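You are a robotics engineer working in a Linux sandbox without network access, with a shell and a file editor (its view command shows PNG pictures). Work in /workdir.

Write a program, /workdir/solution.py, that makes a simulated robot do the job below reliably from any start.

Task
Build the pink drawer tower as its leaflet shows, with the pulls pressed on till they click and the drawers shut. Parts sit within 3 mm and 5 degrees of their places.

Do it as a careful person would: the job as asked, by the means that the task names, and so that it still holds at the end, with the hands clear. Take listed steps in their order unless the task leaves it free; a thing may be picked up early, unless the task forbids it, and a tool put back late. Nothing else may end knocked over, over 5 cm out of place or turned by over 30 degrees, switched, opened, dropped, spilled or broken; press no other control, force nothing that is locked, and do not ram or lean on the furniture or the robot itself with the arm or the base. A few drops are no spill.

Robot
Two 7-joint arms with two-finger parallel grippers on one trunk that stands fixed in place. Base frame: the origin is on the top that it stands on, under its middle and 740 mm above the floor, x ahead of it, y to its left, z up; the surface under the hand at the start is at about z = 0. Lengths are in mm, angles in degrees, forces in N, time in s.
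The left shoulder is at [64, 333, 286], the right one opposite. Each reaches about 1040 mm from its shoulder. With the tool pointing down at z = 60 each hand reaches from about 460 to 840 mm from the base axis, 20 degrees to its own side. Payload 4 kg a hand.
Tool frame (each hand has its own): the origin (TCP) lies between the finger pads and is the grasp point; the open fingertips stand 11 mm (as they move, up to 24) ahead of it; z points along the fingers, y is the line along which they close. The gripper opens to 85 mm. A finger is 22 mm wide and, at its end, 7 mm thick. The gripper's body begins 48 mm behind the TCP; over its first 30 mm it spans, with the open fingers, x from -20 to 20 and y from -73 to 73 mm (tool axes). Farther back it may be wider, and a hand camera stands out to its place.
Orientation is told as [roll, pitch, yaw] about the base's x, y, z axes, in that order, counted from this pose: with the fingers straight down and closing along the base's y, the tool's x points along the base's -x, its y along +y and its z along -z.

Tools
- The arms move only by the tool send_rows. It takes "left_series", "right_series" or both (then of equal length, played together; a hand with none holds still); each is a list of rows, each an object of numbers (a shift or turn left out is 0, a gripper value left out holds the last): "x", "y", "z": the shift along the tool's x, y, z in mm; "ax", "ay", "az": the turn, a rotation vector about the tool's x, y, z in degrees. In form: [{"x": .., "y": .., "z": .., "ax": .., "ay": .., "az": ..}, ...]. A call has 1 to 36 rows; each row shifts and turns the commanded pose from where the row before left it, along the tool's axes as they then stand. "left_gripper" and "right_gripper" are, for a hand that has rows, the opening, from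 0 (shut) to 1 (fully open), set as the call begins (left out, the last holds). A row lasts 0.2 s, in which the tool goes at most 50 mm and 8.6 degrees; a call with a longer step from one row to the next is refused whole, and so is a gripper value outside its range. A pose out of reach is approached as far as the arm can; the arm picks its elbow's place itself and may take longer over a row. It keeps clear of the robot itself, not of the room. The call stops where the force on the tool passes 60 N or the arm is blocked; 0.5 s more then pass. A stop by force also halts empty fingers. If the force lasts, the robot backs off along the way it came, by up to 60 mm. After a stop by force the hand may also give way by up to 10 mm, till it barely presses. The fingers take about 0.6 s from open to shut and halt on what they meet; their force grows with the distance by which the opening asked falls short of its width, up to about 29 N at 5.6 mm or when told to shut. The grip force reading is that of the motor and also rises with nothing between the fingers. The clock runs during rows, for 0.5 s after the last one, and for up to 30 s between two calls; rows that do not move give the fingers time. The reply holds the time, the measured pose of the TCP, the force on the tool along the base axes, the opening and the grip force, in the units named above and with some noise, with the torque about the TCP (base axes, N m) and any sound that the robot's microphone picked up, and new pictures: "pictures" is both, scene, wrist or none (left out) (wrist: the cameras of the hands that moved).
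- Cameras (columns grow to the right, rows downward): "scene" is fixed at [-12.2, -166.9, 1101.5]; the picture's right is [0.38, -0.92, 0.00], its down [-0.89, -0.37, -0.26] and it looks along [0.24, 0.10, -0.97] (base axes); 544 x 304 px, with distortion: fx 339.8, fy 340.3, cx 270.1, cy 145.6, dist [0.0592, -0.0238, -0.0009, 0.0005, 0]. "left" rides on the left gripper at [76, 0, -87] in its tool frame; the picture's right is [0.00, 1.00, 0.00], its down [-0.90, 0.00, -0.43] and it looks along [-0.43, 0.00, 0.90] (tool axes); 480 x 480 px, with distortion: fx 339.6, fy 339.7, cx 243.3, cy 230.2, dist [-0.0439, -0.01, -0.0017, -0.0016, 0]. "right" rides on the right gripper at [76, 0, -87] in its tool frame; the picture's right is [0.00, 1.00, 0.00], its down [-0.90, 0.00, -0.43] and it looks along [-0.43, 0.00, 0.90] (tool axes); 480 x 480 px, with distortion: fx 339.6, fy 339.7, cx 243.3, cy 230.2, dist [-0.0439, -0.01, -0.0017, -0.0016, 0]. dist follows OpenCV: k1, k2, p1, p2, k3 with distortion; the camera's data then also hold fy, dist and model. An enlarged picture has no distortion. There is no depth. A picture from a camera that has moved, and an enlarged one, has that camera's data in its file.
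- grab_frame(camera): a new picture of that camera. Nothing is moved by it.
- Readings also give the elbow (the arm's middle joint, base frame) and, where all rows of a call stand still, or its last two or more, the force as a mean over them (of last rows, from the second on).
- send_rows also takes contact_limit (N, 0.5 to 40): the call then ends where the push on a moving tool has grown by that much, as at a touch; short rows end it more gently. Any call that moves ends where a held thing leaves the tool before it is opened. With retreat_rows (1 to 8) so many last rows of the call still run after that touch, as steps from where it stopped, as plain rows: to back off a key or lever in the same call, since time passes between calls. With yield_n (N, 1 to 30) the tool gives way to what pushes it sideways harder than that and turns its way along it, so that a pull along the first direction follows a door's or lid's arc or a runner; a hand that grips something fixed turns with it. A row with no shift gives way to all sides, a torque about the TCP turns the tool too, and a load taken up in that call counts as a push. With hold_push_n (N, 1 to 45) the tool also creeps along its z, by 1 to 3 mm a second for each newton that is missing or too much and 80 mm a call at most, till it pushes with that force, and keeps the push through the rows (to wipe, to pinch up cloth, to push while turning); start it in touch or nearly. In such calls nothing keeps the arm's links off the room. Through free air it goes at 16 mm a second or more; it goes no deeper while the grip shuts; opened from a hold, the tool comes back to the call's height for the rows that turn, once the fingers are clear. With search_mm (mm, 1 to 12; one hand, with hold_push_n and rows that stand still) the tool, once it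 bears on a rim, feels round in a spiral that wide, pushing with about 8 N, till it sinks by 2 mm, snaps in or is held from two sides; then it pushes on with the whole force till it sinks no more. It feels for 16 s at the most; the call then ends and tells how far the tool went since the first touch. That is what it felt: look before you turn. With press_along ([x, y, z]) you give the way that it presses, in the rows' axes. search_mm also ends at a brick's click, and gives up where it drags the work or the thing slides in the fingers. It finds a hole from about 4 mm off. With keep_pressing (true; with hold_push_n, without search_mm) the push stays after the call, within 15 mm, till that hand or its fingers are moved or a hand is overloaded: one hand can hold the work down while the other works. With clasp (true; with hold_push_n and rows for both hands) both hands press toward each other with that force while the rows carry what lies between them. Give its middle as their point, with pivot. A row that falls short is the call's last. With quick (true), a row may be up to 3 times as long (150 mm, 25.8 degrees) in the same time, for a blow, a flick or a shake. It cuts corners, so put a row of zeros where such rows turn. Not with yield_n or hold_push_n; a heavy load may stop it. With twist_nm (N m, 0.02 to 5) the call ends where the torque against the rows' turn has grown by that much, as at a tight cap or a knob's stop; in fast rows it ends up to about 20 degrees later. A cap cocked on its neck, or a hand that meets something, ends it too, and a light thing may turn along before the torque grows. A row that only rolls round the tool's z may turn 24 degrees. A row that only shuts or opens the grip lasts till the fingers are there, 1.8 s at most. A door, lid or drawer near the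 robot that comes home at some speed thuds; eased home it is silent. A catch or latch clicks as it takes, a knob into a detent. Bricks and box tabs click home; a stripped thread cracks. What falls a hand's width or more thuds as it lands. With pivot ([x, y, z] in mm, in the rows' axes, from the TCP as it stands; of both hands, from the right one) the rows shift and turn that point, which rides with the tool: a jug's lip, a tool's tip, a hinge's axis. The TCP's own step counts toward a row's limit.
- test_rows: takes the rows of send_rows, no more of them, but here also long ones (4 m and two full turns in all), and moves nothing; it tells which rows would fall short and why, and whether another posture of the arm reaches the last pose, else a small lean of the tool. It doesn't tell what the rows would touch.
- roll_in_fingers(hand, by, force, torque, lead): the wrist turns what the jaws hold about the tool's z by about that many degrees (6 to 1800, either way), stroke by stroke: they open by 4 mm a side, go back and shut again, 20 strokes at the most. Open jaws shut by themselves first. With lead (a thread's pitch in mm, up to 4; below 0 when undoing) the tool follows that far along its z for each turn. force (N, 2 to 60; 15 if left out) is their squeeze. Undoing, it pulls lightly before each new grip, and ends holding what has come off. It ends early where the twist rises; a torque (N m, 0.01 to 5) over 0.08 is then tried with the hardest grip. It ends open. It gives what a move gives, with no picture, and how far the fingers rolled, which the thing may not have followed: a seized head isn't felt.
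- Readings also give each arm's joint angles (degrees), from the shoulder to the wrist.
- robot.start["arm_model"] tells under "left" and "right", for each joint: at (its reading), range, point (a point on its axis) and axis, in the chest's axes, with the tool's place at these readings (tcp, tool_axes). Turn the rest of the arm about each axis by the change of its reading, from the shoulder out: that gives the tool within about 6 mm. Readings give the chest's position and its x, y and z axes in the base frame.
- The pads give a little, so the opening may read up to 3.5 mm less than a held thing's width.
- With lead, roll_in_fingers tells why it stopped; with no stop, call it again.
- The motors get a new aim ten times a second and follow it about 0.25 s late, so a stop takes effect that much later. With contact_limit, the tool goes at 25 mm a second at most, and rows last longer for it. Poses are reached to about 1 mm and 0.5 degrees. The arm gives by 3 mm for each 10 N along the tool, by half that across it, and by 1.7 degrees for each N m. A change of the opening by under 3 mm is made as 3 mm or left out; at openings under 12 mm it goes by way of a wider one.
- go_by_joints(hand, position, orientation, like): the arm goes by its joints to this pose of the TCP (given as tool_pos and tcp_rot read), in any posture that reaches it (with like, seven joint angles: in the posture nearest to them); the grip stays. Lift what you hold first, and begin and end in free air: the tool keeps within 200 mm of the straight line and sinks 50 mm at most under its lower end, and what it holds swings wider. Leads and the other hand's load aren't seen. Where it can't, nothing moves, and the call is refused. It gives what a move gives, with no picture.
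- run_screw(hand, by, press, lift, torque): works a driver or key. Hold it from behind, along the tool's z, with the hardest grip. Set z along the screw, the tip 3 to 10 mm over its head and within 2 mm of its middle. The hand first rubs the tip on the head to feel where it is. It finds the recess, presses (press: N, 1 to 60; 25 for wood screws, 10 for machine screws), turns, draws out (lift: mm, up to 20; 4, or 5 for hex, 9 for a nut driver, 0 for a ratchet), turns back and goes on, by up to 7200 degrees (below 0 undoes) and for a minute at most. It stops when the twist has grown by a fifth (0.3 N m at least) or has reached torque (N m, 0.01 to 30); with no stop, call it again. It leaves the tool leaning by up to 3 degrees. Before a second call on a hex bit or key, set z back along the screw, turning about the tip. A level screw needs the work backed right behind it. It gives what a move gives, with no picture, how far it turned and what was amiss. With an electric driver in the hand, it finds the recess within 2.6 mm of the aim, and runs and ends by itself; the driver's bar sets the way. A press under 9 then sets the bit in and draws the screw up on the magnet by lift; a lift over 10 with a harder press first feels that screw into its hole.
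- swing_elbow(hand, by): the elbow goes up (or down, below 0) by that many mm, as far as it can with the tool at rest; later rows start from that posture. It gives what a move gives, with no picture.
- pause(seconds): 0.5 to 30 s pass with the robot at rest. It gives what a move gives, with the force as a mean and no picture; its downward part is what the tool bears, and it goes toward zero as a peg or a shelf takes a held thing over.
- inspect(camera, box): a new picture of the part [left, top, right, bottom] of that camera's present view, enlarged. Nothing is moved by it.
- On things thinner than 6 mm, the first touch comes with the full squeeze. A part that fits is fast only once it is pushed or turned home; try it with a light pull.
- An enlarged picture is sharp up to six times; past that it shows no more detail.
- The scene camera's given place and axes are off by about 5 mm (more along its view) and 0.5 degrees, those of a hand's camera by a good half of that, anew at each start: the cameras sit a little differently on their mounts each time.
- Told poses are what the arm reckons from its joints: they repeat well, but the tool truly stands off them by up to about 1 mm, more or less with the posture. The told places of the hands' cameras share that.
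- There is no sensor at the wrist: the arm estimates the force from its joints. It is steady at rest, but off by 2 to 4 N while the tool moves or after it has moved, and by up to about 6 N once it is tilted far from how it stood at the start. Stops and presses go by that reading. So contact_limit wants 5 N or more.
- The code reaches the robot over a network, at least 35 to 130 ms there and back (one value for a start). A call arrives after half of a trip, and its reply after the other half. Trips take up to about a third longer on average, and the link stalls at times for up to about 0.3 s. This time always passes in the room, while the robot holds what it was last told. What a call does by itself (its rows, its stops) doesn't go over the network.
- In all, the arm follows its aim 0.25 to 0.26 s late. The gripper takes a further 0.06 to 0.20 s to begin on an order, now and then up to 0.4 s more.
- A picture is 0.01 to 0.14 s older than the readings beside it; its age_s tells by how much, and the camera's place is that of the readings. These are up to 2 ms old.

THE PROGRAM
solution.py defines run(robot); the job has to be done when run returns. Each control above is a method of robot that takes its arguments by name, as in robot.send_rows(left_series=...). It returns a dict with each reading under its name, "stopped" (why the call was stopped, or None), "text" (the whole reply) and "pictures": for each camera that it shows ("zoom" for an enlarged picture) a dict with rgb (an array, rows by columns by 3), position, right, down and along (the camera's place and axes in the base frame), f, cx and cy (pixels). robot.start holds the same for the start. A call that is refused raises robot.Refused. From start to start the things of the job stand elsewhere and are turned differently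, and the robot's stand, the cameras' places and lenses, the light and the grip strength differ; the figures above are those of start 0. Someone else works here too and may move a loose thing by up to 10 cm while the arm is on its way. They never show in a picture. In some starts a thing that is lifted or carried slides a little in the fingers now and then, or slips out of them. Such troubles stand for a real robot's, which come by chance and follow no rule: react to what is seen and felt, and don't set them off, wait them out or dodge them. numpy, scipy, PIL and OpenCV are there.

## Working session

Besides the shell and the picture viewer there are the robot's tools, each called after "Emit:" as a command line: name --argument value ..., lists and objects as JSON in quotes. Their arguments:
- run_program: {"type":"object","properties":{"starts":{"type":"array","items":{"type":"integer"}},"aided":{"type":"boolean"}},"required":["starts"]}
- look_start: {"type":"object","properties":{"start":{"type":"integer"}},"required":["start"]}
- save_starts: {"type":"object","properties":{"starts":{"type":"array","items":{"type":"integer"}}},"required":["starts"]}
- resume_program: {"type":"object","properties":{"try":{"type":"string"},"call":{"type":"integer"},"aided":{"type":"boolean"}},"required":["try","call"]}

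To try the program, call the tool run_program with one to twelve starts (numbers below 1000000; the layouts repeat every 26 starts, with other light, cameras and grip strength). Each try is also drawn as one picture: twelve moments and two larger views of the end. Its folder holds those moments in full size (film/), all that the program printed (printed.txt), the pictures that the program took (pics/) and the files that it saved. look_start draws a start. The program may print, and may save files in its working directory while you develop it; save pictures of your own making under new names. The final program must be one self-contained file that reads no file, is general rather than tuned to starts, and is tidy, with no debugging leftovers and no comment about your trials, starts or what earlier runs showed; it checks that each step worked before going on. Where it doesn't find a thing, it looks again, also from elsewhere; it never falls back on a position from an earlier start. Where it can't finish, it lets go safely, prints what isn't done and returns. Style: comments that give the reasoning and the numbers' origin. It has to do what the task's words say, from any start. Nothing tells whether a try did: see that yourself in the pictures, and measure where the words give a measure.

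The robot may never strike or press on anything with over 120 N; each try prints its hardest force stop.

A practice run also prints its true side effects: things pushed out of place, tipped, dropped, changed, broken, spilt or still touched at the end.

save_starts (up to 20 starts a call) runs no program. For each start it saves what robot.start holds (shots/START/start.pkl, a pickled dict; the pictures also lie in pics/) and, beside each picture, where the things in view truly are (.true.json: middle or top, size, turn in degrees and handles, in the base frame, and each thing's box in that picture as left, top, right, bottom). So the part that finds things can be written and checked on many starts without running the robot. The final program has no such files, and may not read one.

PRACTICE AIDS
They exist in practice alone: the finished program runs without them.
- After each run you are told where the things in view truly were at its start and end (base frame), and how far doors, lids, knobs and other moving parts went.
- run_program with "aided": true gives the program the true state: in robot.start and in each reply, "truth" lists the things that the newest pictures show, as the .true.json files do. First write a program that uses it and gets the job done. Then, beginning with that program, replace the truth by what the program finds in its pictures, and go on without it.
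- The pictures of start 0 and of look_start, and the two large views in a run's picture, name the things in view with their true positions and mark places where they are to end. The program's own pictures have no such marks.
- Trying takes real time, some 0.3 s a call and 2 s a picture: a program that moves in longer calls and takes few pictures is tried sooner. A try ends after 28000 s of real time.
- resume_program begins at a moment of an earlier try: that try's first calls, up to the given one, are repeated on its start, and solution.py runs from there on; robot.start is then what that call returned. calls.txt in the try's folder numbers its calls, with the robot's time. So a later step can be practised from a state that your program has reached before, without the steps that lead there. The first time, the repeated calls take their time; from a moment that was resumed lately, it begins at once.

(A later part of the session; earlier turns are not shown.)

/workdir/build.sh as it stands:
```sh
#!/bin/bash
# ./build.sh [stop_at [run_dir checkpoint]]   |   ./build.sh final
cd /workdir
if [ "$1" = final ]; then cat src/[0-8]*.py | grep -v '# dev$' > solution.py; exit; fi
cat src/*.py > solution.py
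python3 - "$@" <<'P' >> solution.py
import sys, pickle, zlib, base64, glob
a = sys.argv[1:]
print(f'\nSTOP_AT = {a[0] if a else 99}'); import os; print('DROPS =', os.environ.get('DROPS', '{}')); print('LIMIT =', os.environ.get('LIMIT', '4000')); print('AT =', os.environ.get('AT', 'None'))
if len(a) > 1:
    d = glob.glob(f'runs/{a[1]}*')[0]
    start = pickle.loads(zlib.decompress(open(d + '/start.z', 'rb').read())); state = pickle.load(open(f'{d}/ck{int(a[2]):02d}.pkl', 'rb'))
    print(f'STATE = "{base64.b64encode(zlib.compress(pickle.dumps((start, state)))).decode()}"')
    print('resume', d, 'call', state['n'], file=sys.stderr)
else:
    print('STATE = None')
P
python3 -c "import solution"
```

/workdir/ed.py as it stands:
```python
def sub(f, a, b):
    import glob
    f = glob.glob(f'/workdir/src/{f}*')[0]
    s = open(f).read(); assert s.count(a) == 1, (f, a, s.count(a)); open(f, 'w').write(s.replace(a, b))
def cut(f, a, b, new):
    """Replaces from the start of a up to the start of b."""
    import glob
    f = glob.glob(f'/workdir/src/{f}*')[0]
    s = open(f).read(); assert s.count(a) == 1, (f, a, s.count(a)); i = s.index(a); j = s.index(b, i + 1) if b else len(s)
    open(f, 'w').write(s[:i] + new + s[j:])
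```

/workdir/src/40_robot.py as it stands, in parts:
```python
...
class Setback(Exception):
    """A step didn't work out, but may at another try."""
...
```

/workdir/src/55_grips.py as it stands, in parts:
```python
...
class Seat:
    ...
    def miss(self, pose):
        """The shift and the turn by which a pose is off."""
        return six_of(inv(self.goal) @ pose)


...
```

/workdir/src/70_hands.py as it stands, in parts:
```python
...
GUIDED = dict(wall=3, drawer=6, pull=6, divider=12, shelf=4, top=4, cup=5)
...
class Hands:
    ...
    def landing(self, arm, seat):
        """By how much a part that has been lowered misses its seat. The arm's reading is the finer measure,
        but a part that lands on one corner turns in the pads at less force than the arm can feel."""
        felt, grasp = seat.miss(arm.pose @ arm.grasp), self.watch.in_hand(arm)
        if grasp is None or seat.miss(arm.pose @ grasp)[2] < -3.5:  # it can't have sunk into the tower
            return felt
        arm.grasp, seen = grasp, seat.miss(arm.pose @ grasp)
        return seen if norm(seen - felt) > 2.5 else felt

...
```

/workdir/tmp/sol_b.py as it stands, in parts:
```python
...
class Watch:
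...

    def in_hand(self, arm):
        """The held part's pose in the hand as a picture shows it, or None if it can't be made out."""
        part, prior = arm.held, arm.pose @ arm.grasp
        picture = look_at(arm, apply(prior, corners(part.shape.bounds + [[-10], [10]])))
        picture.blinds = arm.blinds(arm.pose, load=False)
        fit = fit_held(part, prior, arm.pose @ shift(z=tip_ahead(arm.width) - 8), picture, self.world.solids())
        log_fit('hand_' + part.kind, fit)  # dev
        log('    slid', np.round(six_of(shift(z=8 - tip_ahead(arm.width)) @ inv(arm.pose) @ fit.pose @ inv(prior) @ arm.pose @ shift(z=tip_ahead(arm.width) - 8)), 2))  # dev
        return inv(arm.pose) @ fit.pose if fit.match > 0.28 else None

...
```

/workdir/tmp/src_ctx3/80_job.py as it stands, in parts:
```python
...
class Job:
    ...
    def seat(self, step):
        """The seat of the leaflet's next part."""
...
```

```bash
cd /workdir && for d in runs/03[2-9]_* runs/040_*; do W=5000 ./sm $(basename $d) 1 | python3 -c "
import sys,re
for l in sys.stdin:
    kind=None; stop=False
    for m in re.finditer(r'(wall|drawer|pull|divider|shelf|top|cup) [LR] w|v(-?\d+) ha\.(\d+)(\S*)( SLID\S*)?( \S+ \S+ \S+)?',l):
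        if m.group(1): kind=m.group(1)
        else: print('$(basename $d)',kind,m.group(2),m.group(3),m.group(5) or '',m.group(6) or '')
"; done > tmp/land.txt; python3 - <<'EOF'
import collections
G=dict(wall=3, drawer=6, pull=6, divider=12, shelf=4, top=4, cup=5)
c=collections.Counter()
for l in open('/workdir/tmp/land.txt'):
    f=l.split(); k,v,h=f[1],int(f[2]),int(f[3])
    if k not in G: continue
    c[k,v>=G[k],h<40]+=1
    if (v>=G[k] and (h<45 or 'SLID' in l)) or h<36: print(l.strip()[:120])
print(sorted(c.items()))
EOF
```

```text
032_start161 pull 8 40   re.25(f028) NOTE realign
032_start161 pull 7 39   re.52 NOTE realign
032_start161 pull 7 38   re.37(f039) NOTE realign
032_start161 cup 8 52  SLID[1,-1,-3,-1,0,0]  re.63 NOTE realign
032_start164 pull 1 30   "heard: snap" pressed
033_start170 divider -0 23   to.65 ho.74 ch.70
033_start172 wall 7 57  SLID[0,0,6,0,0,0]  to.58 ch.58 ok
036_start179 wall 6 57  SLID[0,0,6,0,0,0]  to.54 ch.58 ok
036_start182 wall 6 52  SLID[0,0,6,0,0,0]  to.47 ch.54 CK[1.8,-0.1,0.0,-0.5,-3.9,-0.3]
037_start183 pull 6 51  SLID[0,0,0,0,3,1]  "heard: snap" pressed
037_start183 drawer 6 57  SLID[0,0,6,0,1,0]  to.59 ch.73 ok
040_start205 drawer 31 55  SLID[0,0,-1,0,4,0]  re.61 NOTE realign
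040_start228 drawer 29 54  SLID[-2,0,0,0,9,0]  <the drawer has
040_start228 drawer 13 32  SLID[1,0,14,0,2,1]  to.54 ch.28(f029) CK[-1.9,-3.5,0.6,1.0,-0.8,0.4]
040_start228 drawer 17 15   re.47 NOTE realign
040_start228 drawer 17 15   re.43 NOTE realign
[(('cup', False, False), 37), (('cup', False, True), 1), (('cup', True, False), 2), (('divider', False, False), 122), (('divider', False, True), 1), (('divider', True, False), 5), (('drawer', False, False), 125), (('drawer', True, False), 32), (('drawer', True, True), 3), (('pull', False, False), 115), (('pull', False, True), 1), (('pull', True, False), 10), (('pull', True, True), 2), (('shelf', False, False), 84), (('shelf', True, False), 2), (('top', False, False), 38), (('top', True, False), 1), (('wall', False, False), 250), (('wall', True, False), 4)]
```

```bash
cd /workdir && cat > e2.py <<'EOF'
from ed import *
sub('66', "def in_hand(self, arm):", "def in_hand(self, arm, least=0.28):")
sub('66', "if fit.match > 0.28 else None", "if fit.match > least else None")
sub('70', """        felt, grasp = seat.miss(arm.pose @ arm.grasp), self.watch.in_hand(arm)
""", """        felt, grasp = seat.miss(arm.pose @ arm.grasp), self.watch.in_hand(arm, 0.35)
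        if grasp is None and felt[2] > GUIDED[arm.held.kind]:
            raise Setback(f'the {arm.held.kind} has landed too high, and no longer lies in the fingers as it did')
""")
EOF
PYTHONPATH=/workdir python3 e2.py && ./build.sh && python3 -c "import solution"
```

```text
(no output)
```

Emit:
run_program --starts '[207,208,209,210,211,212]'

```text
start 207: the program ran to its end; ended at 1473 s after 749 calls; force stops 0; side effects: none; picture: runs/041_start207/film.png
truly, at the start (base frame, mm): tower base middle [333.0, 280.0, 9.0], turned 90.0 degrees; side wall middle [302.0, 417.0, 33.0], turned -53.0 degrees; side wall middle [278.0, 449.0, 33.0], turned -53.0 degrees; tower drawer middle [235.0, 63.0, 15.0], turned 76.0 degrees; drawer divider middle [405.0, -16.0, 17.0], turned -84.0 degrees; tower shelf middle [468.0, 413.0, 9.0], turned -169.0 degrees; side wall middle [254.0, 481.0, 33.0], turned -53.0 degrees; side wall middle [229.0, 513.0, 33.0], turned -53.0 degrees; tower drawer middle [177.0, -75.0, 15.0], turned 72.0 degrees; drawer divider middle [449.0, -11.0, 17.0], turned -84.0 degrees; tower shelf middle [477.0, 569.0, 9.0], turned 108.0 degrees; tower drawer middle [446.0, 95.0, 15.0], turned -90.0 degrees; drawer divider middle [492.0, -6.0, 17.0], turned -84.0 degrees; tower top middle [473.0, 239.0, 8.0], turned -95.0 degrees; brush cup middle [171.0, 223.0, 24.0], turned 22.0 degrees; drawer pull middle [369.0, 186.0, 6.0], turned 158.0 degrees
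truly, at the end (base frame, mm): tower base middle [331.0, 281.0, 9.0], turned 91.0 degrees; side wall middle [332.0, 236.0, 34.0], turned -89.0 degrees; side wall middle [331.0, 326.0, 34.0], turned -89.0 degrees; tower drawer middle [339.0, 280.0, 66.0], turned 91.0 degrees; tower shelf middle [331.0, 281.0, 52.0], turned 91.0 degrees; side wall middle [332.0, 236.0, 76.0], turned -89.0 degrees; side wall middle [331.0, 326.0, 76.0], turned -89.0 degrees; tower drawer middle [339.0, 280.0, 108.0], turned 91.0 degrees; tower shelf middle [331.0, 281.0, 94.0], turned 91.0 degrees; side wall middle [332.0, 236.0, 118.0], turned -89.0 degrees; side wall middle [331.0, 326.0, 118.0], turned -89.0 degrees; tower drawer middle [338.0, 281.0, 24.0], turned 91.0 degrees; tower top middle [332.0, 281.0, 135.0], turned 91.0 degrees; brush cup middle [310.0, 281.0, 156.0], turned -134.0 degrees; drawer pull middle [398.0, 281.0, 109.0], turned 91.0 degrees; drawer pull middle [398.0, 282.0, 25.0], turned 91.0 degrees

start 208: the program ran to its end; ended at 2209 s after 1013 calls; force stops 0; side effects: none; picture: runs/041_start208/film.png
truly, at the start (base frame, mm): tower base middle [326.0, -60.0, 9.0], turned -95.0 degrees; side wall middle [182.0, -14.0, 33.0], turned -86.0 degrees; side wall middle [179.0, 26.0, 33.0], turned -86.0 degrees; tower drawer middle [181.0, -145.0, 15.0], turned 13.0 degrees; drawer divider middle [403.0, -327.0, 17.0], turned -95.0 degrees; tower shelf middle [421.0, 88.0, 9.0], turned -90.0 degrees; side wall middle [177.0, 66.0, 33.0], turned -86.0 degrees; side wall middle [174.0, 106.0, 33.0], turned -86.0 degrees; tower drawer middle [212.0, -293.0, 15.0], turned -73.0 degrees; drawer divider middle [447.0, -331.0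, 17.0], turned -95.0 degrees; tower shelf middle [464.0, 266.0, 9.0], turned 41.0 degrees; side wall middle [172.0, 146.0, 33.0], turned -86.0 degrees; side wall middle [169.0, 186.0, 33.0], turned -86.0 degrees; tower drawer middle [453.0, -192.0, 15.0], turned -5.0 degrees; drawer divider middle [491.0, -336.0, 17.0], turned -95.0 degrees; tower top middle [471.0, -38.0, 8.0], turned -88.0 degrees
truly, at the end (base frame, mm): tower base middle [327.0, -60.0, 9.0], turned -95.0 degrees; side wall middle [330.0, -15.0, 34.0], turned 85.0 degrees; side wall middle [323.0, -105.0, 34.0], turned 85.0 degrees; tower drawer middle [320.0, -59.0, 24.0], turned -95.0 degrees; tower shelf middle [327.0, -60.0, 52.0], turned -94.0 degrees; side wall middle [331.0, -15.0, 76.0], turned 86.0 degrees; side wall middle [324.0, -105.0, 76.0], turned 85.0 degrees; tower drawer middle [320.0, -60.0, 108.0], turned -94.0 degrees; tower shelf middle [327.0, -60.0, 94.0], turned -95.0 degrees; side wall middle [331.0, -15.0, 118.0], turned 86.0 degrees; side wall middle [324.0, -105.0, 118.0], turned 86.0 degrees; tower drawer middle [320.0, -59.0, 66.0], turned -94.0 degrees; drawer divider middle [326.0, -60.0, 110.0], turned 86.0 degrees; tower top middle [327.0, -60.0, 135.0], turned -94.0 degrees; brush cup middle [350.0, -61.0, 156.0], turned 81.0 degrees; drawer pull middle [261.0, -54.0, 25.0], turned -96.0 degrees

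start 209: the program ran to its end; ended at 1460 s after 750 calls; force stops 0; side effects: none; picture: runs/041_start209/film.png
truly, at the start (base frame, mm): tower base middle [220.0, -59.0, 9.0], turned 142.0 degrees; side wall middle [206.0, 65.0, 33.0], turned -101.0 degrees; side wall middle [214.0, 104.0, 33.0], turned -101.0 degrees; tower drawer middle [267.0, -190.0, 15.0], turned -89.0 degrees; drawer divider middle [395.0, -318.0, 17.0], turned -88.0 degrees; tower shelf middle [443.0, 85.0, 9.0], turned -101.0 degrees; side wall middle [221.0, 144.0, 33.0], turned -101.0 degrees; side wall middle [229.0, 183.0, 33.0], turned -101.0 degrees; tower drawer middle [235.0, -295.0, 15.0], turned 100.0 degrees; drawer divider middle [439.0, -316.0, 17.0], turned -88.0 degrees; tower shelf middle [480.0, 279.0, 9.0], turned -93.0 degrees; side wall middle [237.0, 222.0, 33.0], turned -101.0 degrees; side wall middle [244.0, 261.0, 33.0], turned -101.0 degrees; tower drawer middle [467.0, -203.0, 15.0], turned -81.0 degrees; drawer divider middle [483.0, -315.0, 17.0], turned -88.0 degrees; tower top middle [406.0, -50.0, 8.0], turned -99.0 degrees
truly, at the end (base frame, mm): tower base middle [220.0, -59.0, 9.0], turned 142.0 degrees; side wall middle [255.0, -87.0, 34.0], turned -38.0 degrees; side wall middle [184.0, -32.0, 34.0], turned -38.0 degrees; tower drawer middle [225.0, -54.0, 24.0], turned 142.0 degrees; tower shelf middle [220.0, -60.0, 52.0], turned 142.0 degrees; side wall middle [255.0, -88.0, 76.0], turned -38.0 degrees; side wall middle [184.0, -32.0, 76.0], turned 142.0 degrees; tower drawer middle [225.0, -54.0, 108.0], turned 142.0 degrees; tower shelf middle [220.0, -60.0, 94.0], turned 142.0 degrees; side wall middle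 [255.0, -88.0, 118.0], turned 142.0 degrees; side wall middle [184.0, -32.0, 118.0], turned -38.0 degrees; tower drawer middle [224.0, -55.0, 66.0], turned 142.0 degrees; tower top middle [220.0, -59.0, 135.0], turned 142.0 degrees; brush cup middle [206.0, -77.0, 156.0], turned -159.0 degrees; drawer pull middle [261.0, -8.0, 67.0], turned 142.0 degrees; drawer pull middle [262.0, -7.0, 25.0], turned 141.0 degrees

start 210: the program ran to its end; ended at 1599 s after 792 calls; force stops 0; side effects: none; picture: runs/041_start210/film.png
truly, at the start (base frame, mm): tower base middle [285.0, -65.0, 9.0], turned -149.0 degrees; side wall middle [304.0, 53.0, 33.0], turned -82.0 degrees; side wall middle [299.0, 92.0, 33.0], turned -82.0 degrees; tower drawer middle [289.0, -199.0, 15.0], turned -90.0 degrees; drawer divider middle [411.0, -324.0, 17.0], turned -90.0 degrees; tower shelf middle [469.0, 104.0, 9.0], turned 89.0 degrees; side wall middle [294.0, 132.0, 33.0], turned -82.0 degrees; side wall middle [288.0, 172.0, 33.0], turned -82.0 degrees; tower drawer middle [305.0, -297.0, 15.0], turned -89.0 degrees; drawer divider middle [455.0, -324.0, 17.0], turned -90.0 degrees; tower shelf middle [531.0, 272.0, 9.0], turned -98.0 degrees; side wall middle [283.0, 211.0, 33.0], turned -82.0 degrees; side wall middle [278.0, 251.0, 33.0], turned -82.0 degrees; tower drawer middle [440.0, -186.0, 15.0], turned -164.0 degrees; drawer divider middle [499.0, -324.0, 17.0], turned -90.0 degrees; tower top middle [463.0, -36.0, 8.0], turned -100.0 degrees
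truly, at the end (base frame, mm): tower base middle [285.0, -64.0, 9.0], turned -149.0 degrees; side wall middle [246.0, -87.0, 34.0], turned 30.0 degrees; tower shelf middle [285.0, -65.0, 52.0], turned -150.0 degrees; side wall middle [246.0, -88.0, 76.0], turned 30.0 degrees; tower shelf middle [285.0, -65.0, 94.0], turned -150.0 degrees; side wall middle [324.0, -42.0, 118.0], turned 30.0 degrees; side wall middle [246.0, -88.0, 118.0], turned -150.0 degrees; tower top middle [285.0, -65.0, 135.0], turned -150.0 degrees; brush cup middle [296.0, -84.0, 156.0], turned 50.0 degrees; drawer pull middle [252.0, -7.0, 67.0], turned -150.0 degrees; drawer pull middle [252.0, -7.0, 109.0], turned -150.0 degrees

start 211: the program ran to its end; ended at 1679 s after 850 calls; force stops 0; side effects: none; picture: runs/041_start211/film.png
truly, at the start (base frame, mm): tower base middle [309.0, -84.0, 9.0], turned -176.0 degrees; side wall middle [207.0, 31.0, 33.0], turned -108.0 degrees; side wall middle [219.0, 70.0, 33.0], turned -108.0 degrees; tower drawer middle [298.0, -220.0, 15.0], turned -88.0 degrees; drawer divider middle [373.0, -329.0, 17.0], turned -87.0 degrees; tower shelf middle [422.0, 122.0, 9.0], turned 86.0 degrees; side wall middle [231.0, 108.0, 33.0], turned -108.0 degrees; side wall middle [243.0, 146.0, 33.0], turned -108.0 degrees; tower drawer middle [196.0, -323.0, 15.0], turned 81.0 degrees; drawer divider middle [417.0, -327.0, 17.0], turned -87.0 degrees; tower shelf middle [571.0, 256.0, 9.0], turned -146.0 degrees; side wall middle [256.0, 184.0, 33.0], turned -108.0 degrees; side wall middle [268.0, 222.0, 33.0], turned -108.0 degrees; tower drawer middle [443.0, -182.0, 15.0], turned -92.0 degrees; drawer divider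 middle [461.0, -324.0, 17.0], turned -87.0 degrees; tower top middle [448.0, -67.0, 8.0], turned 93.0 degrees
truly, at the end (base frame, mm): tower base middle [309.0, -86.0, 9.0], turned -176.0 degrees; side wall middle [354.0, -83.0, 34.0], turned 4.0 degrees; side wall middle [264.0, -89.0, 34.0], turned 4.0 degrees; tower shelf middle [309.0, -86.0, 52.0], turned -176.0 degrees; side wall middle [354.0, -83.0, 76.0], turned 4.0 degrees; side wall middle [264.0, -89.0, 76.0], turned 4.0 degrees; tower drawer middle [308.0, -79.0, 108.0], turned -177.0 degrees; tower shelf middle [309.0, -86.0, 94.0], turned -176.0 degrees; side wall middle [354.0, -83.0, 118.0], turned 4.0 degrees; side wall middle [264.0, -89.0, 118.0], turned -176.0 degrees; tower drawer middle [309.0, -79.0, 66.0], turned -176.0 degrees; drawer divider middle [308.0, -85.0, 110.0], turned 3.0 degrees; tower top middle [309.0, -86.0, 135.0], turned -176.0 degrees; brush cup middle [310.0, -108.0, 156.0], turned -51.0 degrees; drawer pull middle [304.0, -20.0, 109.0], turned -177.0 degrees; drawer pull middle [305.0, -20.0, 67.0], turned -176.0 degrees

start 212: the program ran to its end; ended at 1592 s after 772 calls; force stops 0; side effects: none; picture: runs/041_start212/film.png
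truly, at the start (base frame, mm): tower base middle [238.0, -48.0, 9.0], turned -104.0 degrees; side wall middle [301.0, 91.0, 33.0], turned -57.0 degrees; side wall middle [279.0, 124.0, 33.0], turned -57.0 degrees; tower drawer middle [261.0, -189.0, 15.0], turned -81.0 degrees; drawer divider middle [411.0, -324.0, 17.0], turned -90.0 degrees; tower shelf middle [450.0, 133.0, 9.0], turned -101.0 degrees; side wall middle [257.0, 158.0, 33.0], turned -57.0 degrees; side wall middle [236.0, 192.0, 33.0], turned -57.0 degrees; tower drawer middle [268.0, -305.0, 15.0], turned 77.0 degrees; drawer divider middle [455.0, -324.0, 17.0], turned -90.0 degrees; tower shelf middle [654.0, 167.0, 9.0], turned 96.0 degrees; side wall middle [214.0, 225.0, 33.0], turned -57.0 degrees; side wall middle [193.0, 259.0, 33.0], turned -57.0 degrees; tower drawer middle [446.0, -193.0, 15.0], turned 55.0 degrees; drawer divider middle [499.0, -324.0, 17.0], turned -90.0 degrees; tower top middle [455.0, -47.0, 8.0], turned -1.0 degrees
truly, at the end (base frame, mm): tower base middle [238.0, -48.0, 9.0], turned -103.0 degrees; side wall middle [228.0, -92.0, 34.0], turned 77.0 degrees; tower shelf middle [239.0, -49.0, 52.0], turned -103.0 degrees; side wall middle [228.0, -92.0, 76.0], turned 77.0 degrees; tower shelf middle [239.0, -49.0, 94.0], turned -103.0 degrees; side wall middle [249.0, -5.0, 118.0], turned 77.0 degrees; side wall middle [228.0, -92.0, 118.0], turned 77.0 degrees; tower top middle [239.0, -49.0, 135.0], turned -103.0 degrees; brush cup middle [260.0, -54.0, 156.0], turned 167.0 degrees; drawer pull middle [174.0, -34.0, 109.0], turned -103.0 degrees; drawer pull middle [173.0, -33.0, 67.0], turned -103.0 degrees; drawer pull middle [173.0, -33.0, 25.0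], turned -103.0 degrees; peg board middle [247.0, 175.0, 7.0], turned -57.0 degrees
```

```bash
cd /workdir; W=900 ./ov 041; for d in runs/041*; do echo $d $(grep -v "^\[" $d/printed.txt | tail -2 | cut -c1-200) snaps $(grep -c "heard: snap" $d/log.txt); done
```

```text
== 041_start207 [1183  1472] NOTE done
3: drawer L w2.8 c0.13 se.71 ha.58 to.67 v33 ha.57 re.49 NOTE realign [ 0.5 -0. 0. -0. -0. -0.1] 0.49 193 v0 ha.53 to.64 ch.64 ok
4: pull R w26.0 c2.21 se.60 ha.68 to.70 TM[1.1,-1.9,2.5,0.2] ho.62 v6 ha.60 re.00(f030) NOTE realign [ 0. -1.7 -0.1 0. -0. 0. ] 0.0 0 "heard: snap" v2 ha.63 to.73 ho.74 ch.85 ok
9: drawer R w2.8 c0.1 se.76 <the fingers met something over the drawer> drawer L w2.8 c0.11 se.04(f067) se.05(f068) an.61 NOTE any -264 310 [-0. -0.01 1. -1.72] 0.0 <the drawer lies otherwise than planned for> drawer L w2.8 c0.56 se.69 ha.47 to.56 v0 ha.52 to.64 ch.62 CK[-1.7,1.5,-2.7,-0.7,1.7,0.3] to.64 ch.70 ok
== 041_start208 [1676  2209] NOTE done
1: wall R w12 c0.18 se.65 !stopped in row 20 (right hand): the held thing left the tool; the comm! "heard: thud" <the wall slipped out of the fingers> NOTE stray 0.67 0.0 [293. -28. 14. -9. 91. 10.] se.54 an.54 NOTE any 195 195 [-1. 0. 0. 15.03] 0.0 wall L w34 c15.8 STOP se.68 ha.71 v-0 se.71 wall R w6 c10.84 STOP se.77 !stopped in row 22 (right hand): the held thing left the tool; the comm! <the wall slipped out of the fingers> NOTE stray 0.32 0.0 [645. 264. 2. -95. 32. 111.] se.63 an.63 NOTE any 272 272 [ 1. 0. -0.01 5.98] 0.0 wall L w34 c15.61 STOP se.78 ha.71 v-0 se.67 wall R w6 c10.77 STOP se.78 ha.73 v1 se.61 wall L w12 c1.02 se.72 ha.46 to.75 v0 ha.58 to.79 ch.60 CK[-1.6,0.0,0.9,0.2,2.5,-0.0]
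5: drawer 0 is out by 1.03 tilt 0.0 divider R w3.0 c0.05 se.73 <the divider slipped out of the fingers> !stopped in row 1 (right hand): the held thing left the tool; the comma! <the right arm was stopped: stopped in row 1 (right h> NOTE stray 0.59 0.0 [ 426. -330. 12. 65. -76. -77.] se.58 an.59 NOTE any 95 103 [-0. 1. -0.06 14.87] 0.0 NOTE cut 0.45 divider R w69.0 c8.34 STOP se.54 !stopped in row 16 (right hand): the held thing left the tool; the comm! <the divider slipped out of the fingers> NOTE stray 0.73 0.0 [ 386. -114. -1. 82. 27. 28.] se.71 an.71 NOTE any 118 119 [0. 1. 0.06 1.56] 0.0 NOTE cut -3.1 to.64 ch.62 ok to.57 ch.65 ok divider L w69.0 c19.1 STOP se.59 ha.76 v-1 se.51 an.57 NOTE any 71 85 [0. 0.99 0.12 1.23] 0.0 NOTE cut -3.4 divider R w69.0 c12.71 STOP se.62 ha.78 v1 se.63 divider L w3.0 c0.61 se.76 ha.60 to.69 ho.67 v-0 ha.57 to.66 ho.72 ch.71 ok to.69 ch.68 ok to.61 ch.
12: drawer 1 is out by 0.63 tilt -0.0 shelf R w26.5 c0.31 se.59 !stopped in row 4 (right hand): the held thing left the tool; the comma! <the shelf slipped out of the fingers> NOTE stray 0.62 0.0 [463. 269. -2. -0. -1. 42.] se.59 an.58 NOTE any 512 511 [ 0.01 -0.01 1. -0.14] 0.0 shelf L w26.5 c0.43 se.62 !stopped in row 13 (left hand): the held thing left the tool; the comma! "heard: thud" <the shelf slipped out of the fingers> NOTE stray 0.64 0.0 [396. 208. -0. -1. -0. 5.] se.58 an.58 NOTE any 500 500 [-0. -0. 1. 0.19] 0.0 shelf R w26.5 c0.64 se.60 ha.61 to.61 v0 ha.58 ch.62 ok
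15: drawer L w2.8 c0.26 se.71 ha.57 to.63 TM[1.1,1.7,0.8,-0.3] v33 ha.49 re.49 NOTE realign [-0.4 -0.1 0.1 -0. -0. -0.2] 0.49 352 v1 ha.58 to.65 ch.67 ok
16: pull R w26.0 c10.64 STOP se.64 <the fingers met something over the pull> pull R w28.0 c11.85 STOP se.56 ha.27(f153) v-1 se.72 pull L w26.0 c1.94 se.54 ha.72 to.69 ho.61 "heard: snap" v1 ha.61 to.68 ho.60 ch.86 ok
== 041_start209 [1209  1460] NOTE done
19: cup L w42 c0.48 se.24(f144) se.59 ha.53 to.71 TM[-0.2,1.7,1.0,-0.1] v-0 ha.48 to.60 ch.49 ok
== 041_start210 [1272  1599] NOTE done
6: drawer 0 is out by 0.04 tilt 0.0 shelf R w26.5 c0.24 se.64 !stopped (right hand): the held thing left the tool; the commanded pose! <the shelf slipped out of the fingers> NOTE stray 0.63 0.0 [ 284. -57. 44. -2. 1. -102.] se.54 an.54 NOTE any 446 443 [ 0.01 -0.01 1. 43.7 ] 0.0 shelf R w26.5 c3.19 se.64 ha.67 to.66 v1 ha.70 ch.66 ok
== 041_start211 [1266  1679] NOTE done
5: drawer 0 is out by -0.13 tilt 0.0 divider R w3.0 c0.13 se.77 !stopped in row 8 (right hand): the held thing left the tool; the comma! <the divider slipped out of the fingers> NOTE stray 0.74 0.0 [ 376. -253. 7. -57. -83. 104.] se.67 an.67 NOTE any 132 131 [-0.17 -0.97 0.16 6.59] 0.0 NOTE cut -1.5 divider L w69.0 c10.9 STOP se.60 ha.82 SLID[-2,0,0,0,-3,0] v0 se.68 divider R w3.0 c0.47 se.76 ha.77 to.74 ho.67 v-0 ha.76 to.71 ho.69 ch.82 ok to.62 ch.58 ok to.71 ch.00(f048) CK[-3.0,-3.0,-0.0,-0.0,-0.0,0.0] to.76 ch.74 ok
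15: drawer L w2.8 c0.21 se.71 ha.57 to.65 TM[-0.2,1.5,0.7,-0.3] v29 ha.55 SLID[-1,0,-1,-1,7,0] <the drawer has turned in the fingers, or does not re> to.71 ch.69 ok to.64 ch.60 ok ha.55 to.62 v33 ha.53 re.55 NOTE realign [ 0.4 0.4 0. 0. 0. -0.1] 0.55 241 v-1 ha.66 to.61 ch.65 ok
17: drawer 2 is out by 0.53 tilt 0.0 divider R w3.0 c0.03 se.74 !stopped in row 6 (right hand): the held thing left the tool; the comma! <the divider slipped out of the fingers> NOTE stray 0.72 0.0 [ 497. -305. 9. 8. -105. -114.] se.66 an.66 NOTE any 138 138 [-0.24 -0.96 0.14 9.29] 0.0 NOTE cut 2.4 divider R w25.0 c10.01 STOP se.55 ha.54 v1 se.67 NOTE cut -2.4 divider L w69.0 c10.65 STOP se.65 ha.81 v1 se.81 divider L w3.0 c0.5 se.81 ha.78 to.62 ho.63 v0 ha.81 to.65 ho.68 ch.82 ok to.59 ch.63 ok to.68 ch.00(f156) CK[-3.0,-3.0,0.0,-0.0,0.0,-0.0] to.73 ch.73 ok
== 041_start212 [1179  1592] NOTE done
8: wall R w12 c0.29 se.65 ha.62 to.61 v6 ha.55 re.53 NOTE realign [-0.4 0.3 -0.3 -0. -0. 0.3] 0.53 503 v1 ha.60 to.60 ch.65 ok
runs/041_start207 snaps 3
runs/041_start208 snaps 3
runs/041_start209 snaps 3
runs/041_start210 snaps 3
runs/041_start211 snaps 3
runs/041_start212 snaps 3
```

```bash
cd /workdir && ./build.sh final && python3 -c "import solution" && wc solution.py && grep -n "log(\|log_\|# dev\|open(\|pickle\|checkpoint\|mishap\|print(" solution.py; python3 -m pyflakes solution.py 2>/dev/null | head; awk 'length>130' solution.py | wc -l; sed -n 1,60p solution.py
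```

```text
  2829  19017 146779 solution.py
354:WOOD = np.array([0.18, -0.27], np.float32)  # the table's log(red / green) and log(blue / green) in neutral light
438:        return np.log(cv2.GaussianBlur(self.rgb.astype(np.float32), (0, 0), 0.8) + 6)
1672:                    cost = 0.01 * abs(offset) - bonus - np.log(min(share, 1))
1683:                yield frame @ tip @ shift(z=-tip_ahead(2 * half_y)), 2 * half_y, 3 + 0.5 * np.log(200 / area)
1990:                total = cost + 3 * abs(np.log(stretch)) + abs(q - arm.joints).max(1) / 500 + np.maximum(1 - room / 25, 0)
2826:        print('The tower is built: all parts were seen in their seats, and the drawers are shut.')
2828:        print(f'Given up, for {trouble}. Not done: {", ".join(job.undone())}.')
0
"""Builds the pink drawer tower as its leaflet shows: on the base three storeys, each of two walls, a drawer with its pull
and its divider, and a shelf (the third gets the top instead), and then the cup in the top's well.

The parts' sizes are known, so each is found by fitting its edges to the pictures of the hands' cameras (`Fit`, `Scout`).
A grip is chosen that has room both where the part lies and where it goes; failing that, the part is laid down on the way
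and taken anew (`plan_move`). The held part and its seat are measured from one place, the part is lowered till it touches,
and a last look tells whether it sits (`Watch`, `Hands`). What goes amiss raises a `Setback`; the `Job` then finds again
what has been dropped or moved and goes on from the first step that is still open.
"""
import contextlib
import copy
import dataclasses
import functools
import itertools
import operator

import cv2
import numpy as np
from scipy import ndimage, spatial
from scipy.spatial.transform import Rotation


# ------------------------------------------------------------------ frames
# Poses are 4 x 4 matrices in the base frame; lengths in mm, angles in degrees.

X, Y, Z = np.eye(3)
DOWN = np.diag([-1.0, 1.0, -1.0, 1.0])  # the tool at roll = pitch = yaw = 0


def shift(x=0.0, y=0.0, z=0.0):
    T = np.eye(4)
    T[:3, 3] = x, y, z
    return T


def turn(axis, degrees=1.0):
    T = np.eye(4)
    T[:3, :3] = Rotation.from_rotvec(np.asarray(axis, float) * degrees, degrees=True).as_matrix()
    return T


def flat(x, y, z=0.0, yaw=0.0):
    """The pose of something that stands level."""
    return shift(x, y, z) @ turn(Z, yaw)


def inv(T):
    out = np.eye(4)
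    out[:3, :3] = T[:3, :3].T
    out[:3, 3] = -T[:3, :3].T @ T[:3, 3]
    return out


def apply(T, points):
    return np.asarray(points, float) @ T[:3, :3].T + T[:3, 3]


def rotvec(T):
    return Rotation.from_matrix(T[:3, :3]).as_rotvec(degrees=True)
```

Emit:
run_program --starts '[213,215,216,217,218,219]'

```text
start 213: the program ran to its end; ended at 1492 s after 726 calls; force stops 0; side effects: none; picture: runs/042_start213/film.png
truly, at the start (base frame, mm): tower base middle [293.0, -40.0, 9.0], turned 11.0 degrees; side wall middle [271.0, 96.0, 33.0], turned -65.0 degrees; side wall middle [253.0, 133.0, 33.0], turned -65.0 degrees; tower drawer middle [122.0, -140.0, 15.0], turned -81.0 degrees; drawer divider middle [394.0, -319.0, 17.0], turned -83.0 degrees; tower shelf middle [433.0, 80.0, 9.0], turned 174.0 degrees; side wall middle [236.0, 169.0, 33.0], turned -65.0 degrees; side wall middle [219.0, 205.0, 33.0], turned -65.0 degrees; tower drawer middle [219.0, -297.0, 15.0], turned -106.0 degrees; drawer divider middle [438.0, -314.0, 17.0], turned -83.0 degrees; tower shelf middle [487.0, 279.0, 9.0], turned 54.0 degrees; side wall middle [202.0, 241.0, 33.0], turned -65.0 degrees; side wall middle [185.0, 277.0, 33.0], turned -65.0 degrees; tower drawer middle [433.0, -207.0, 15.0], turned -88.0 degrees; drawer divider middle [481.0, -309.0, 17.0], turned -83.0 degrees; tower top middle [464.0, -50.0, 8.0], turned -88.0 degrees
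truly, at the end (base frame, mm): tower base middle [294.0, -39.0, 9.0], turned 11.0 degrees; side wall middle [250.0, -47.0, 34.0], turned -169.0 degrees; side wall middle [339.0, -31.0, 34.0], turned -169.0 degrees; tower drawer middle [296.0, -45.0, 66.0], turned 11.0 degrees; tower shelf middle [294.0, -39.0, 52.0], turned 11.0 degrees; side wall middle [250.0, -48.0, 76.0], turned -169.0 degrees; side wall middle [338.0, -30.0, 76.0], turned -169.0 degrees; tower drawer middle [295.0, -46.0, 108.0], turned 11.0 degrees; tower shelf middle [294.0, -39.0, 94.0], turned 11.0 degrees; side wall middle [250.0, -48.0, 118.0], turned -169.0 degrees; side wall middle [339.0, -30.0, 118.0], turned 11.0 degrees; tower drawer middle [295.0, -46.0, 24.0], turned 11.0 degrees; tower top middle [294.0, -39.0, 135.0], turned 11.0 degrees; brush cup middle [289.0, -17.0, 156.0], turned 49.0 degrees; drawer pull middle [307.0, -104.0, 109.0], turned 11.0 degrees; drawer pull middle [306.0, -104.0, 25.0], turned 11.0 degrees
The tower is built: all parts were seen in their seats, and the drawers are shut.

start 215: the program ran to its end; ended at 1475 s after 740 calls; force stops 0; side effects: none; picture: runs/042_start215/film.png
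truly, at the start (base frame, mm): tower base middle [267.0, -50.0, 9.0], turned -20.0 degrees; side wall middle [255.0, 77.0, 33.0], turned -73.0 degrees; side wall middle [243.0, 115.0, 33.0], turned -73.0 degrees; tower drawer middle [239.0, -217.0, 15.0], turned -70.0 degrees; drawer divider middle [411.0, -324.0, 17.0], turned -90.0 degrees; tower shelf middle [442.0, 124.0, 9.0], turned 100.0 degrees; side wall middle [231.0, 153.0, 33.0], turned -73.0 degrees; side wall middle [219.0, 191.0, 33.0], turned -73.0 degrees; tower drawer middle [208.0, -375.0, 15.0], turned 174.0 degrees; drawer divider middle [455.0, -324.0, 17.0], turned -90.0 degrees; tower shelf middle [517.0, 289.0, 9.0], turned 101.0 degrees; side wall middle [207.0, 230.0, 33.0], turned -73.0 degrees; side wall middle [195.0, 268.0, 33.0], turned -73.0 degrees; tower drawer middle [407.0, -191.0, 15.0], turned -106.0 degrees; drawer divider middle [499.0, -324.0, 17.0], turned -90.0 degrees; tower top middle [443.0, -35.0, 8.0], turned 98.0 degrees
truly, at the end (base frame, mm): tower base middle [267.0, -49.0, 9.0], turned -20.0 degrees; side wall middle [225.0, -33.0, 34.0], turned 160.0 degrees; side wall middle [310.0, -64.0, 34.0], turned 160.0 degrees; tower drawer middle [265.0, -56.0, 24.0], turned -20.0 degrees; tower shelf middle [268.0, -48.0, 52.0], turned -20.0 degrees; side wall middle [226.0, -33.0, 76.0], turned 160.0 degrees; side wall middle [310.0, -64.0, 76.0], turned 160.0 degrees; tower drawer middle [266.0, -54.0, 108.0], turned -20.0 degrees; tower shelf middle [268.0, -48.0, 94.0], turned -20.0 degrees; side wall middle [226.0, -33.0, 118.0], turned 160.0 degrees; side wall middle [310.0, -64.0, 118.0], turned -20.0 degrees; tower drawer middle [265.0, -55.0, 66.0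], turned -20.0 degrees; tower top middle [268.0, -49.0, 135.0], turned -20.0 degrees; brush cup middle [276.0, -28.0, 156.0], turned -84.0 degrees; drawer pull middle [244.0, -112.0, 25.0], turned -21.0 degrees; drawer pull middle [245.0, -110.0, 109.0], turned -21.0 degrees
The tower is built: all parts were seen in their seats, and the drawers are shut.

start 216: the program ran to its end; ended at 1443 s after 716 calls; force stops 0; side effects: none; picture: runs/042_start216/film.png
truly, at the start (base frame, mm): tower base middle [302.0, -73.0, 9.0], turned -180.0 degrees; side wall middle [234.0, 31.0, 33.0], turned -103.0 degrees; side wall middle [242.0, 70.0, 33.0], turned -103.0 degrees; tower drawer middle [281.0, -190.0, 15.0], turned -86.0 degrees; drawer divider middle [411.0, -324.0, 17.0], turned -90.0 degrees; tower shelf middle [452.0, 129.0, 9.0], turned -64.0 degrees; side wall middle [251.0, 109.0, 33.0], turned -103.0 degrees; side wall middle [260.0, 148.0, 33.0], turned -103.0 degrees; tower drawer middle [85.0, -197.0, 15.0], turned -158.0 degrees; drawer divider middle [455.0, -324.0, 17.0], turned -90.0 degrees; tower shelf middle [554.0, 314.0, 9.0], turned -24.0 degrees; side wall middle [268.0, 187.0, 33.0], turned -103.0 degrees; side wall middle [277.0, 226.0, 33.0], turned -103.0 degrees; tower drawer middle [446.0, -170.0, 15.0], turned -82.0 degrees; drawer divider middle [499.0, -324.0, 17.0], turned -90.0 degrees; tower top middle [431.0, -54.0, 8.0], turned -86.0 degrees
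truly, at the end (base frame, mm): tower base middle [303.0, -73.0, 9.0], turned -180.0 degrees; side wall middle [258.0, -73.0, 34.0], turned 0.0 degrees; tower drawer middle [304.0, -65.0, 24.0], turned -180.0 degrees; tower shelf middle [303.0, -73.0, 52.0], turned -180.0 degrees; side wall middle [348.0, -73.0, 76.0], turned 0.0 degrees; side wall middle [258.0, -74.0, 76.0], turned 0.0 degrees; tower drawer middle [304.0, -66.0, 108.0], turned 180.0 degrees; tower shelf middle [304.0, -73.0, 94.0], turned -180.0 degrees; side wall middle [349.0, -73.0, 118.0], turned 0.0 degrees; side wall middle [259.0, -74.0, 118.0], turned 0.0 degrees; tower drawer middle [304.0, -65.0, 66.0], turned -180.0 degrees; tower top middle [304.0, -73.0, 135.0], turned -180.0 degrees; brush cup middle [305.0, -96.0, 156.0], turned 64.0 degrees; drawer pull middle [304.0, -6.0, 25.0], turned -180.0 degrees; drawer pull middle [304.0, -6.0, 67.0], turned 180.0 degrees; drawer pull middle [304.0, -7.0, 109.0], turned 180.0 degrees
The tower is built: all parts were seen in their seats, and the drawers are shut.

start 217: the program ran to its end; ended at 1536 s after 771 calls; force stops 0; side effects: none; picture: runs/042_start217/film.png
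truly, at the start (base frame, mm): tower base middle [252.0, -47.0, 9.0], turned -145.0 degrees; side wall middle [226.0, 83.0, 33.0], turned -104.0 degrees; side wall middle [236.0, 122.0, 33.0], turned -104.0 degrees; tower drawer middle [207.0, -189.0, 15.0], turned 88.0 degrees; drawer divider middle [411.0, -309.0, 17.0], turned -102.0 degrees; tower shelf middle [433.0, 99.0, 9.0], turned -96.0 degrees; side wall middle [246.0, 161.0, 33.0], turned -104.0 degrees; side wall middle [256.0, 199.0, 33.0], turned -104.0 degrees; tower drawer middle [271.0, -309.0, 15.0], turned -112.0 degrees; drawer divider middle [454.0, -318.0, 17.0], turned -102.0 degrees; tower shelf middle [488.0, 288.0, 9.0], turned -26.0 degrees; side wall middle [265.0, 238.0, 33.0], turned -104.0 degrees; side wall middle [275.0, 277.0, 33.0], turned -104.0 degrees; tower drawer middle [467.0, -186.0, 15.0], turned -88.0 degrees; drawer divider middle [497.0, -327.0, 17.0], turned -102.0 degrees; tower top middle [422.0, -44.0, 8.0], turned 71.0 degrees
truly, at the end (base frame, mm): tower base middle [253.0, -49.0, 9.0], turned -145.0 degrees; side wall middle [290.0, -23.0, 34.0], turned 35.0 degrees; side wall middle [216.0, -75.0, 34.0], turned 35.0 degrees; tower drawer middle [249.0, -43.0, 24.0], turned -145.0 degrees; tower shelf middle [254.0, -49.0, 52.0], turned -145.0 degrees; side wall middle [291.0, -24.0, 76.0], turned 35.0 degrees; side wall middle [217.0, -75.0, 76.0], turned -145.0 degrees; tower drawer middle [249.0, -44.0, 108.0], turned -145.0 degrees; tower shelf middle [254.0, -50.0, 94.0], turned -145.0 degrees; side wall middle [291.0, -23.0, 118.0], turned 35.0 degrees; side wall middle [217.0, -75.0, 118.0], turned -145.0 degrees; tower drawer middle [250.0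, -44.0, 66.0], turned -145.0 degrees; tower top middle [254.0, -49.0, 135.0], turned -145.0 degrees; brush cup middle [266.0, -68.0, 156.0], turned 180.0 degrees; drawer pull middle [215.0, 5.0, 67.0], turned -143.0 degrees; drawer pull middle [215.0, 4.0, 109.0], turned -145.0 degrees
The tower is built: all parts were seen in their seats, and the drawers are shut.

start 218: the program ran to its end; ended at 1547 s after 724 calls; force stops 0; side effects: none; picture: runs/042_start218/film.png
truly, at the start (base frame, mm): tower base middle [284.0, -25.0, 9.0], turned -83.0 degrees; side wall middle [288.0, 83.0, 33.0], turned -87.0 degrees; side wall middle [286.0, 123.0, 33.0], turned -87.0 degrees; tower drawer middle [209.0, -162.0, 15.0], turned -108.0 degrees; drawer divider middle [409.0, -327.0, 17.0], turned -90.0 degrees; tower shelf middle [453.0, 87.0, 9.0], turned -106.0 degrees; side wall middle [284.0, 163.0, 33.0], turned -87.0 degrees; side wall middle [282.0, 203.0, 33.0], turned -87.0 degrees; tower drawer middle [196.0, -284.0, 15.0], turned -91.0 degrees; drawer divider middle [453.0, -328.0, 17.0], turned -90.0 degrees; tower shelf middle [466.0, 252.0, 9.0], turned -159.0 degrees; side wall middle [280.0, 243.0, 33.0], turned -87.0 degrees; side wall middle [277.0, 283.0, 33.0], turned -87.0 degrees; tower drawer middle [430.0, -193.0, 15.0], turned -72.0 degrees; drawer divider middle [497.0, -328.0, 17.0], turned -90.0 degrees; tower top middle [456.0, -60.0, 8.0], turned -92.0 degrees
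truly, at the end (base frame, mm): tower base middle [284.0, -25.0, 9.0], turned -83.0 degrees; side wall middle [279.0, 20.0, 34.0], turned 97.0 degrees; tower drawer middle [277.0, -25.0, 24.0], turned -83.0 degrees; tower shelf middle [284.0, -25.0, 52.0], turned -83.0 degrees; side wall middle [279.0, 20.0, 76.0], turned 97.0 degrees; side wall middle [289.0, -69.0, 76.0], turned 97.0 degrees; tower drawer middle [277.0, -25.0, 66.0], turned -83.0 degrees; tower shelf middle [284.0, -25.0, 94.0], turned -83.0 degrees; side wall middle [279.0, 20.0, 118.0], turned 97.0 degrees; side wall middle [290.0, -69.0, 118.0], turned 97.0 degrees; tower drawer middle [277.0, -26.0, 108.0], turned -84.0 degrees; tower top middle [284.0, -25.0, 135.0], turned -83.0 degrees; brush cup middle [306.0, -22.0, 156.0], turned 138.0 degrees; drawer pull middle [218.0, -31.0, 25.0], turned -84.0 degrees; drawer pull middle [218.0, -32.0, 109.0], turned -84.0 degrees; drawer pull middle [218.0, -32.0, 67.0], turned -83.0 degrees
The tower is built: all parts were seen in their seats, and the drawers are shut.

start 219: the program ran to its end; ended at 1593 s after 744 calls; force stops 0; side effects: none; picture: runs/042_start219/film.png
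truly, at the start (base frame, mm): tower base middle [253.0, -31.0, 9.0], turned -78.0 degrees; side wall middle [290.0, 60.0, 33.0], turned -90.0 degrees; side wall middle [290.0, 100.0, 33.0], turned -90.0 degrees; tower drawer middle [160.0, -195.0, 15.0], turned 80.0 degrees; drawer divider middle [412.0, -297.0, 17.0], turned -95.0 degrees; tower shelf middle [285.0, 357.0, 9.0], turned -179.0 degrees; side wall middle [290.0, 140.0, 33.0], turned -90.0 degrees; side wall middle [290.0, 180.0, 33.0], turned -90.0 degrees; tower drawer middle [282.0, -311.0, 15.0], turned -81.0 degrees; drawer divider middle [456.0, -301.0, 17.0], turned -95.0 degrees; tower shelf middle [535.0, 253.0, 9.0], turned 77.0 degrees; side wall middle [290.0, 220.0, 33.0], turned -90.0 degrees; side wall middle [290.0, 260.0, 33.0], turned -90.0 degrees; tower drawer middle [410.0, -186.0, 15.0], turned -99.0 degrees; drawer divider middle [500.0, -304.0, 17.0], turned -95.0 degrees; tower top middle [455.0, -9.0, 8.0], turned -31.0 degrees
truly, at the end (base frame, mm): tower base middle [253.0, -30.0, 9.0], turned -79.0 degrees; side wall middle [245.0, 14.0, 34.0], turned 101.0 degrees; side wall middle [262.0, -75.0, 34.0], turned 101.0 degrees; tower drawer middle [246.0, -32.0, 24.0], turned -79.0 degrees; tower shelf middle [253.0, -30.0, 52.0], turned -79.0 degrees; side wall middle [245.0, 14.0, 76.0], turned 101.0 degrees; side wall middle [262.0, -75.0, 76.0], turned 101.0 degrees; tower drawer middle [247.0, -32.0, 108.0], turned -79.0 degrees; tower shelf middle [254.0, -30.0, 94.0], turned -79.0 degrees; side wall middle [245.0, 14.0, 118.0], turned 101.0 degrees; side wall middle [262.0, -75.0, 118.0], turned 101.0 degrees; tower drawer middle [246.0, -31.0, 66.0], turned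 -79.0 degrees; tower top middle [253.0, -31.0, 135.0], turned -79.0 degrees; brush cup middle [275.0, -27.0, 156.0], turned 4.0 degrees; drawer pull middle [187.0, -43.0, 25.0], turned -79.0 degrees; drawer pull middle [188.0, -42.0, 67.0], turned -79.0 degrees
The tower is built: all parts were seen in their seats, and the drawers are shut.
```

```bash
cd /workdir; ls runs/042_start213 runs/042_start213/film; head -5 runs/042_start213/calls.txt | cut -c1-250; grep -c "" runs/042*/calls.txt; grep -il "left the tool" runs/042*/calls.txt; df -h . | tail -1
```

```text
runs/042_start213:
calls.txt
film
film.png
pics
printed.txt
solution.py

runs/042_start213/film:
00_0s.png
01_32s.png
02_73s.png
03_147s.png
04_266s.png
05_375s.png
06_465s.png
07_647s.png
08_893s.png
09_1110s.png
10_1306s.png
11_1492s.png
1 0.8 s send_rows
2 3.1 s send_rows
3 3.9 s send_rows
4 6.0 s send_rows
5 13.5 s go_by_joints
runs/042_start213/calls.txt:726
runs/042_start215/calls.txt:740
runs/042_start216/calls.txt:716
runs/042_start217/calls.txt:771
runs/042_start218/calls.txt:724
runs/042_start219/calls.txt:744
/dev/vda        252G  8.9G   73G  11% /
```

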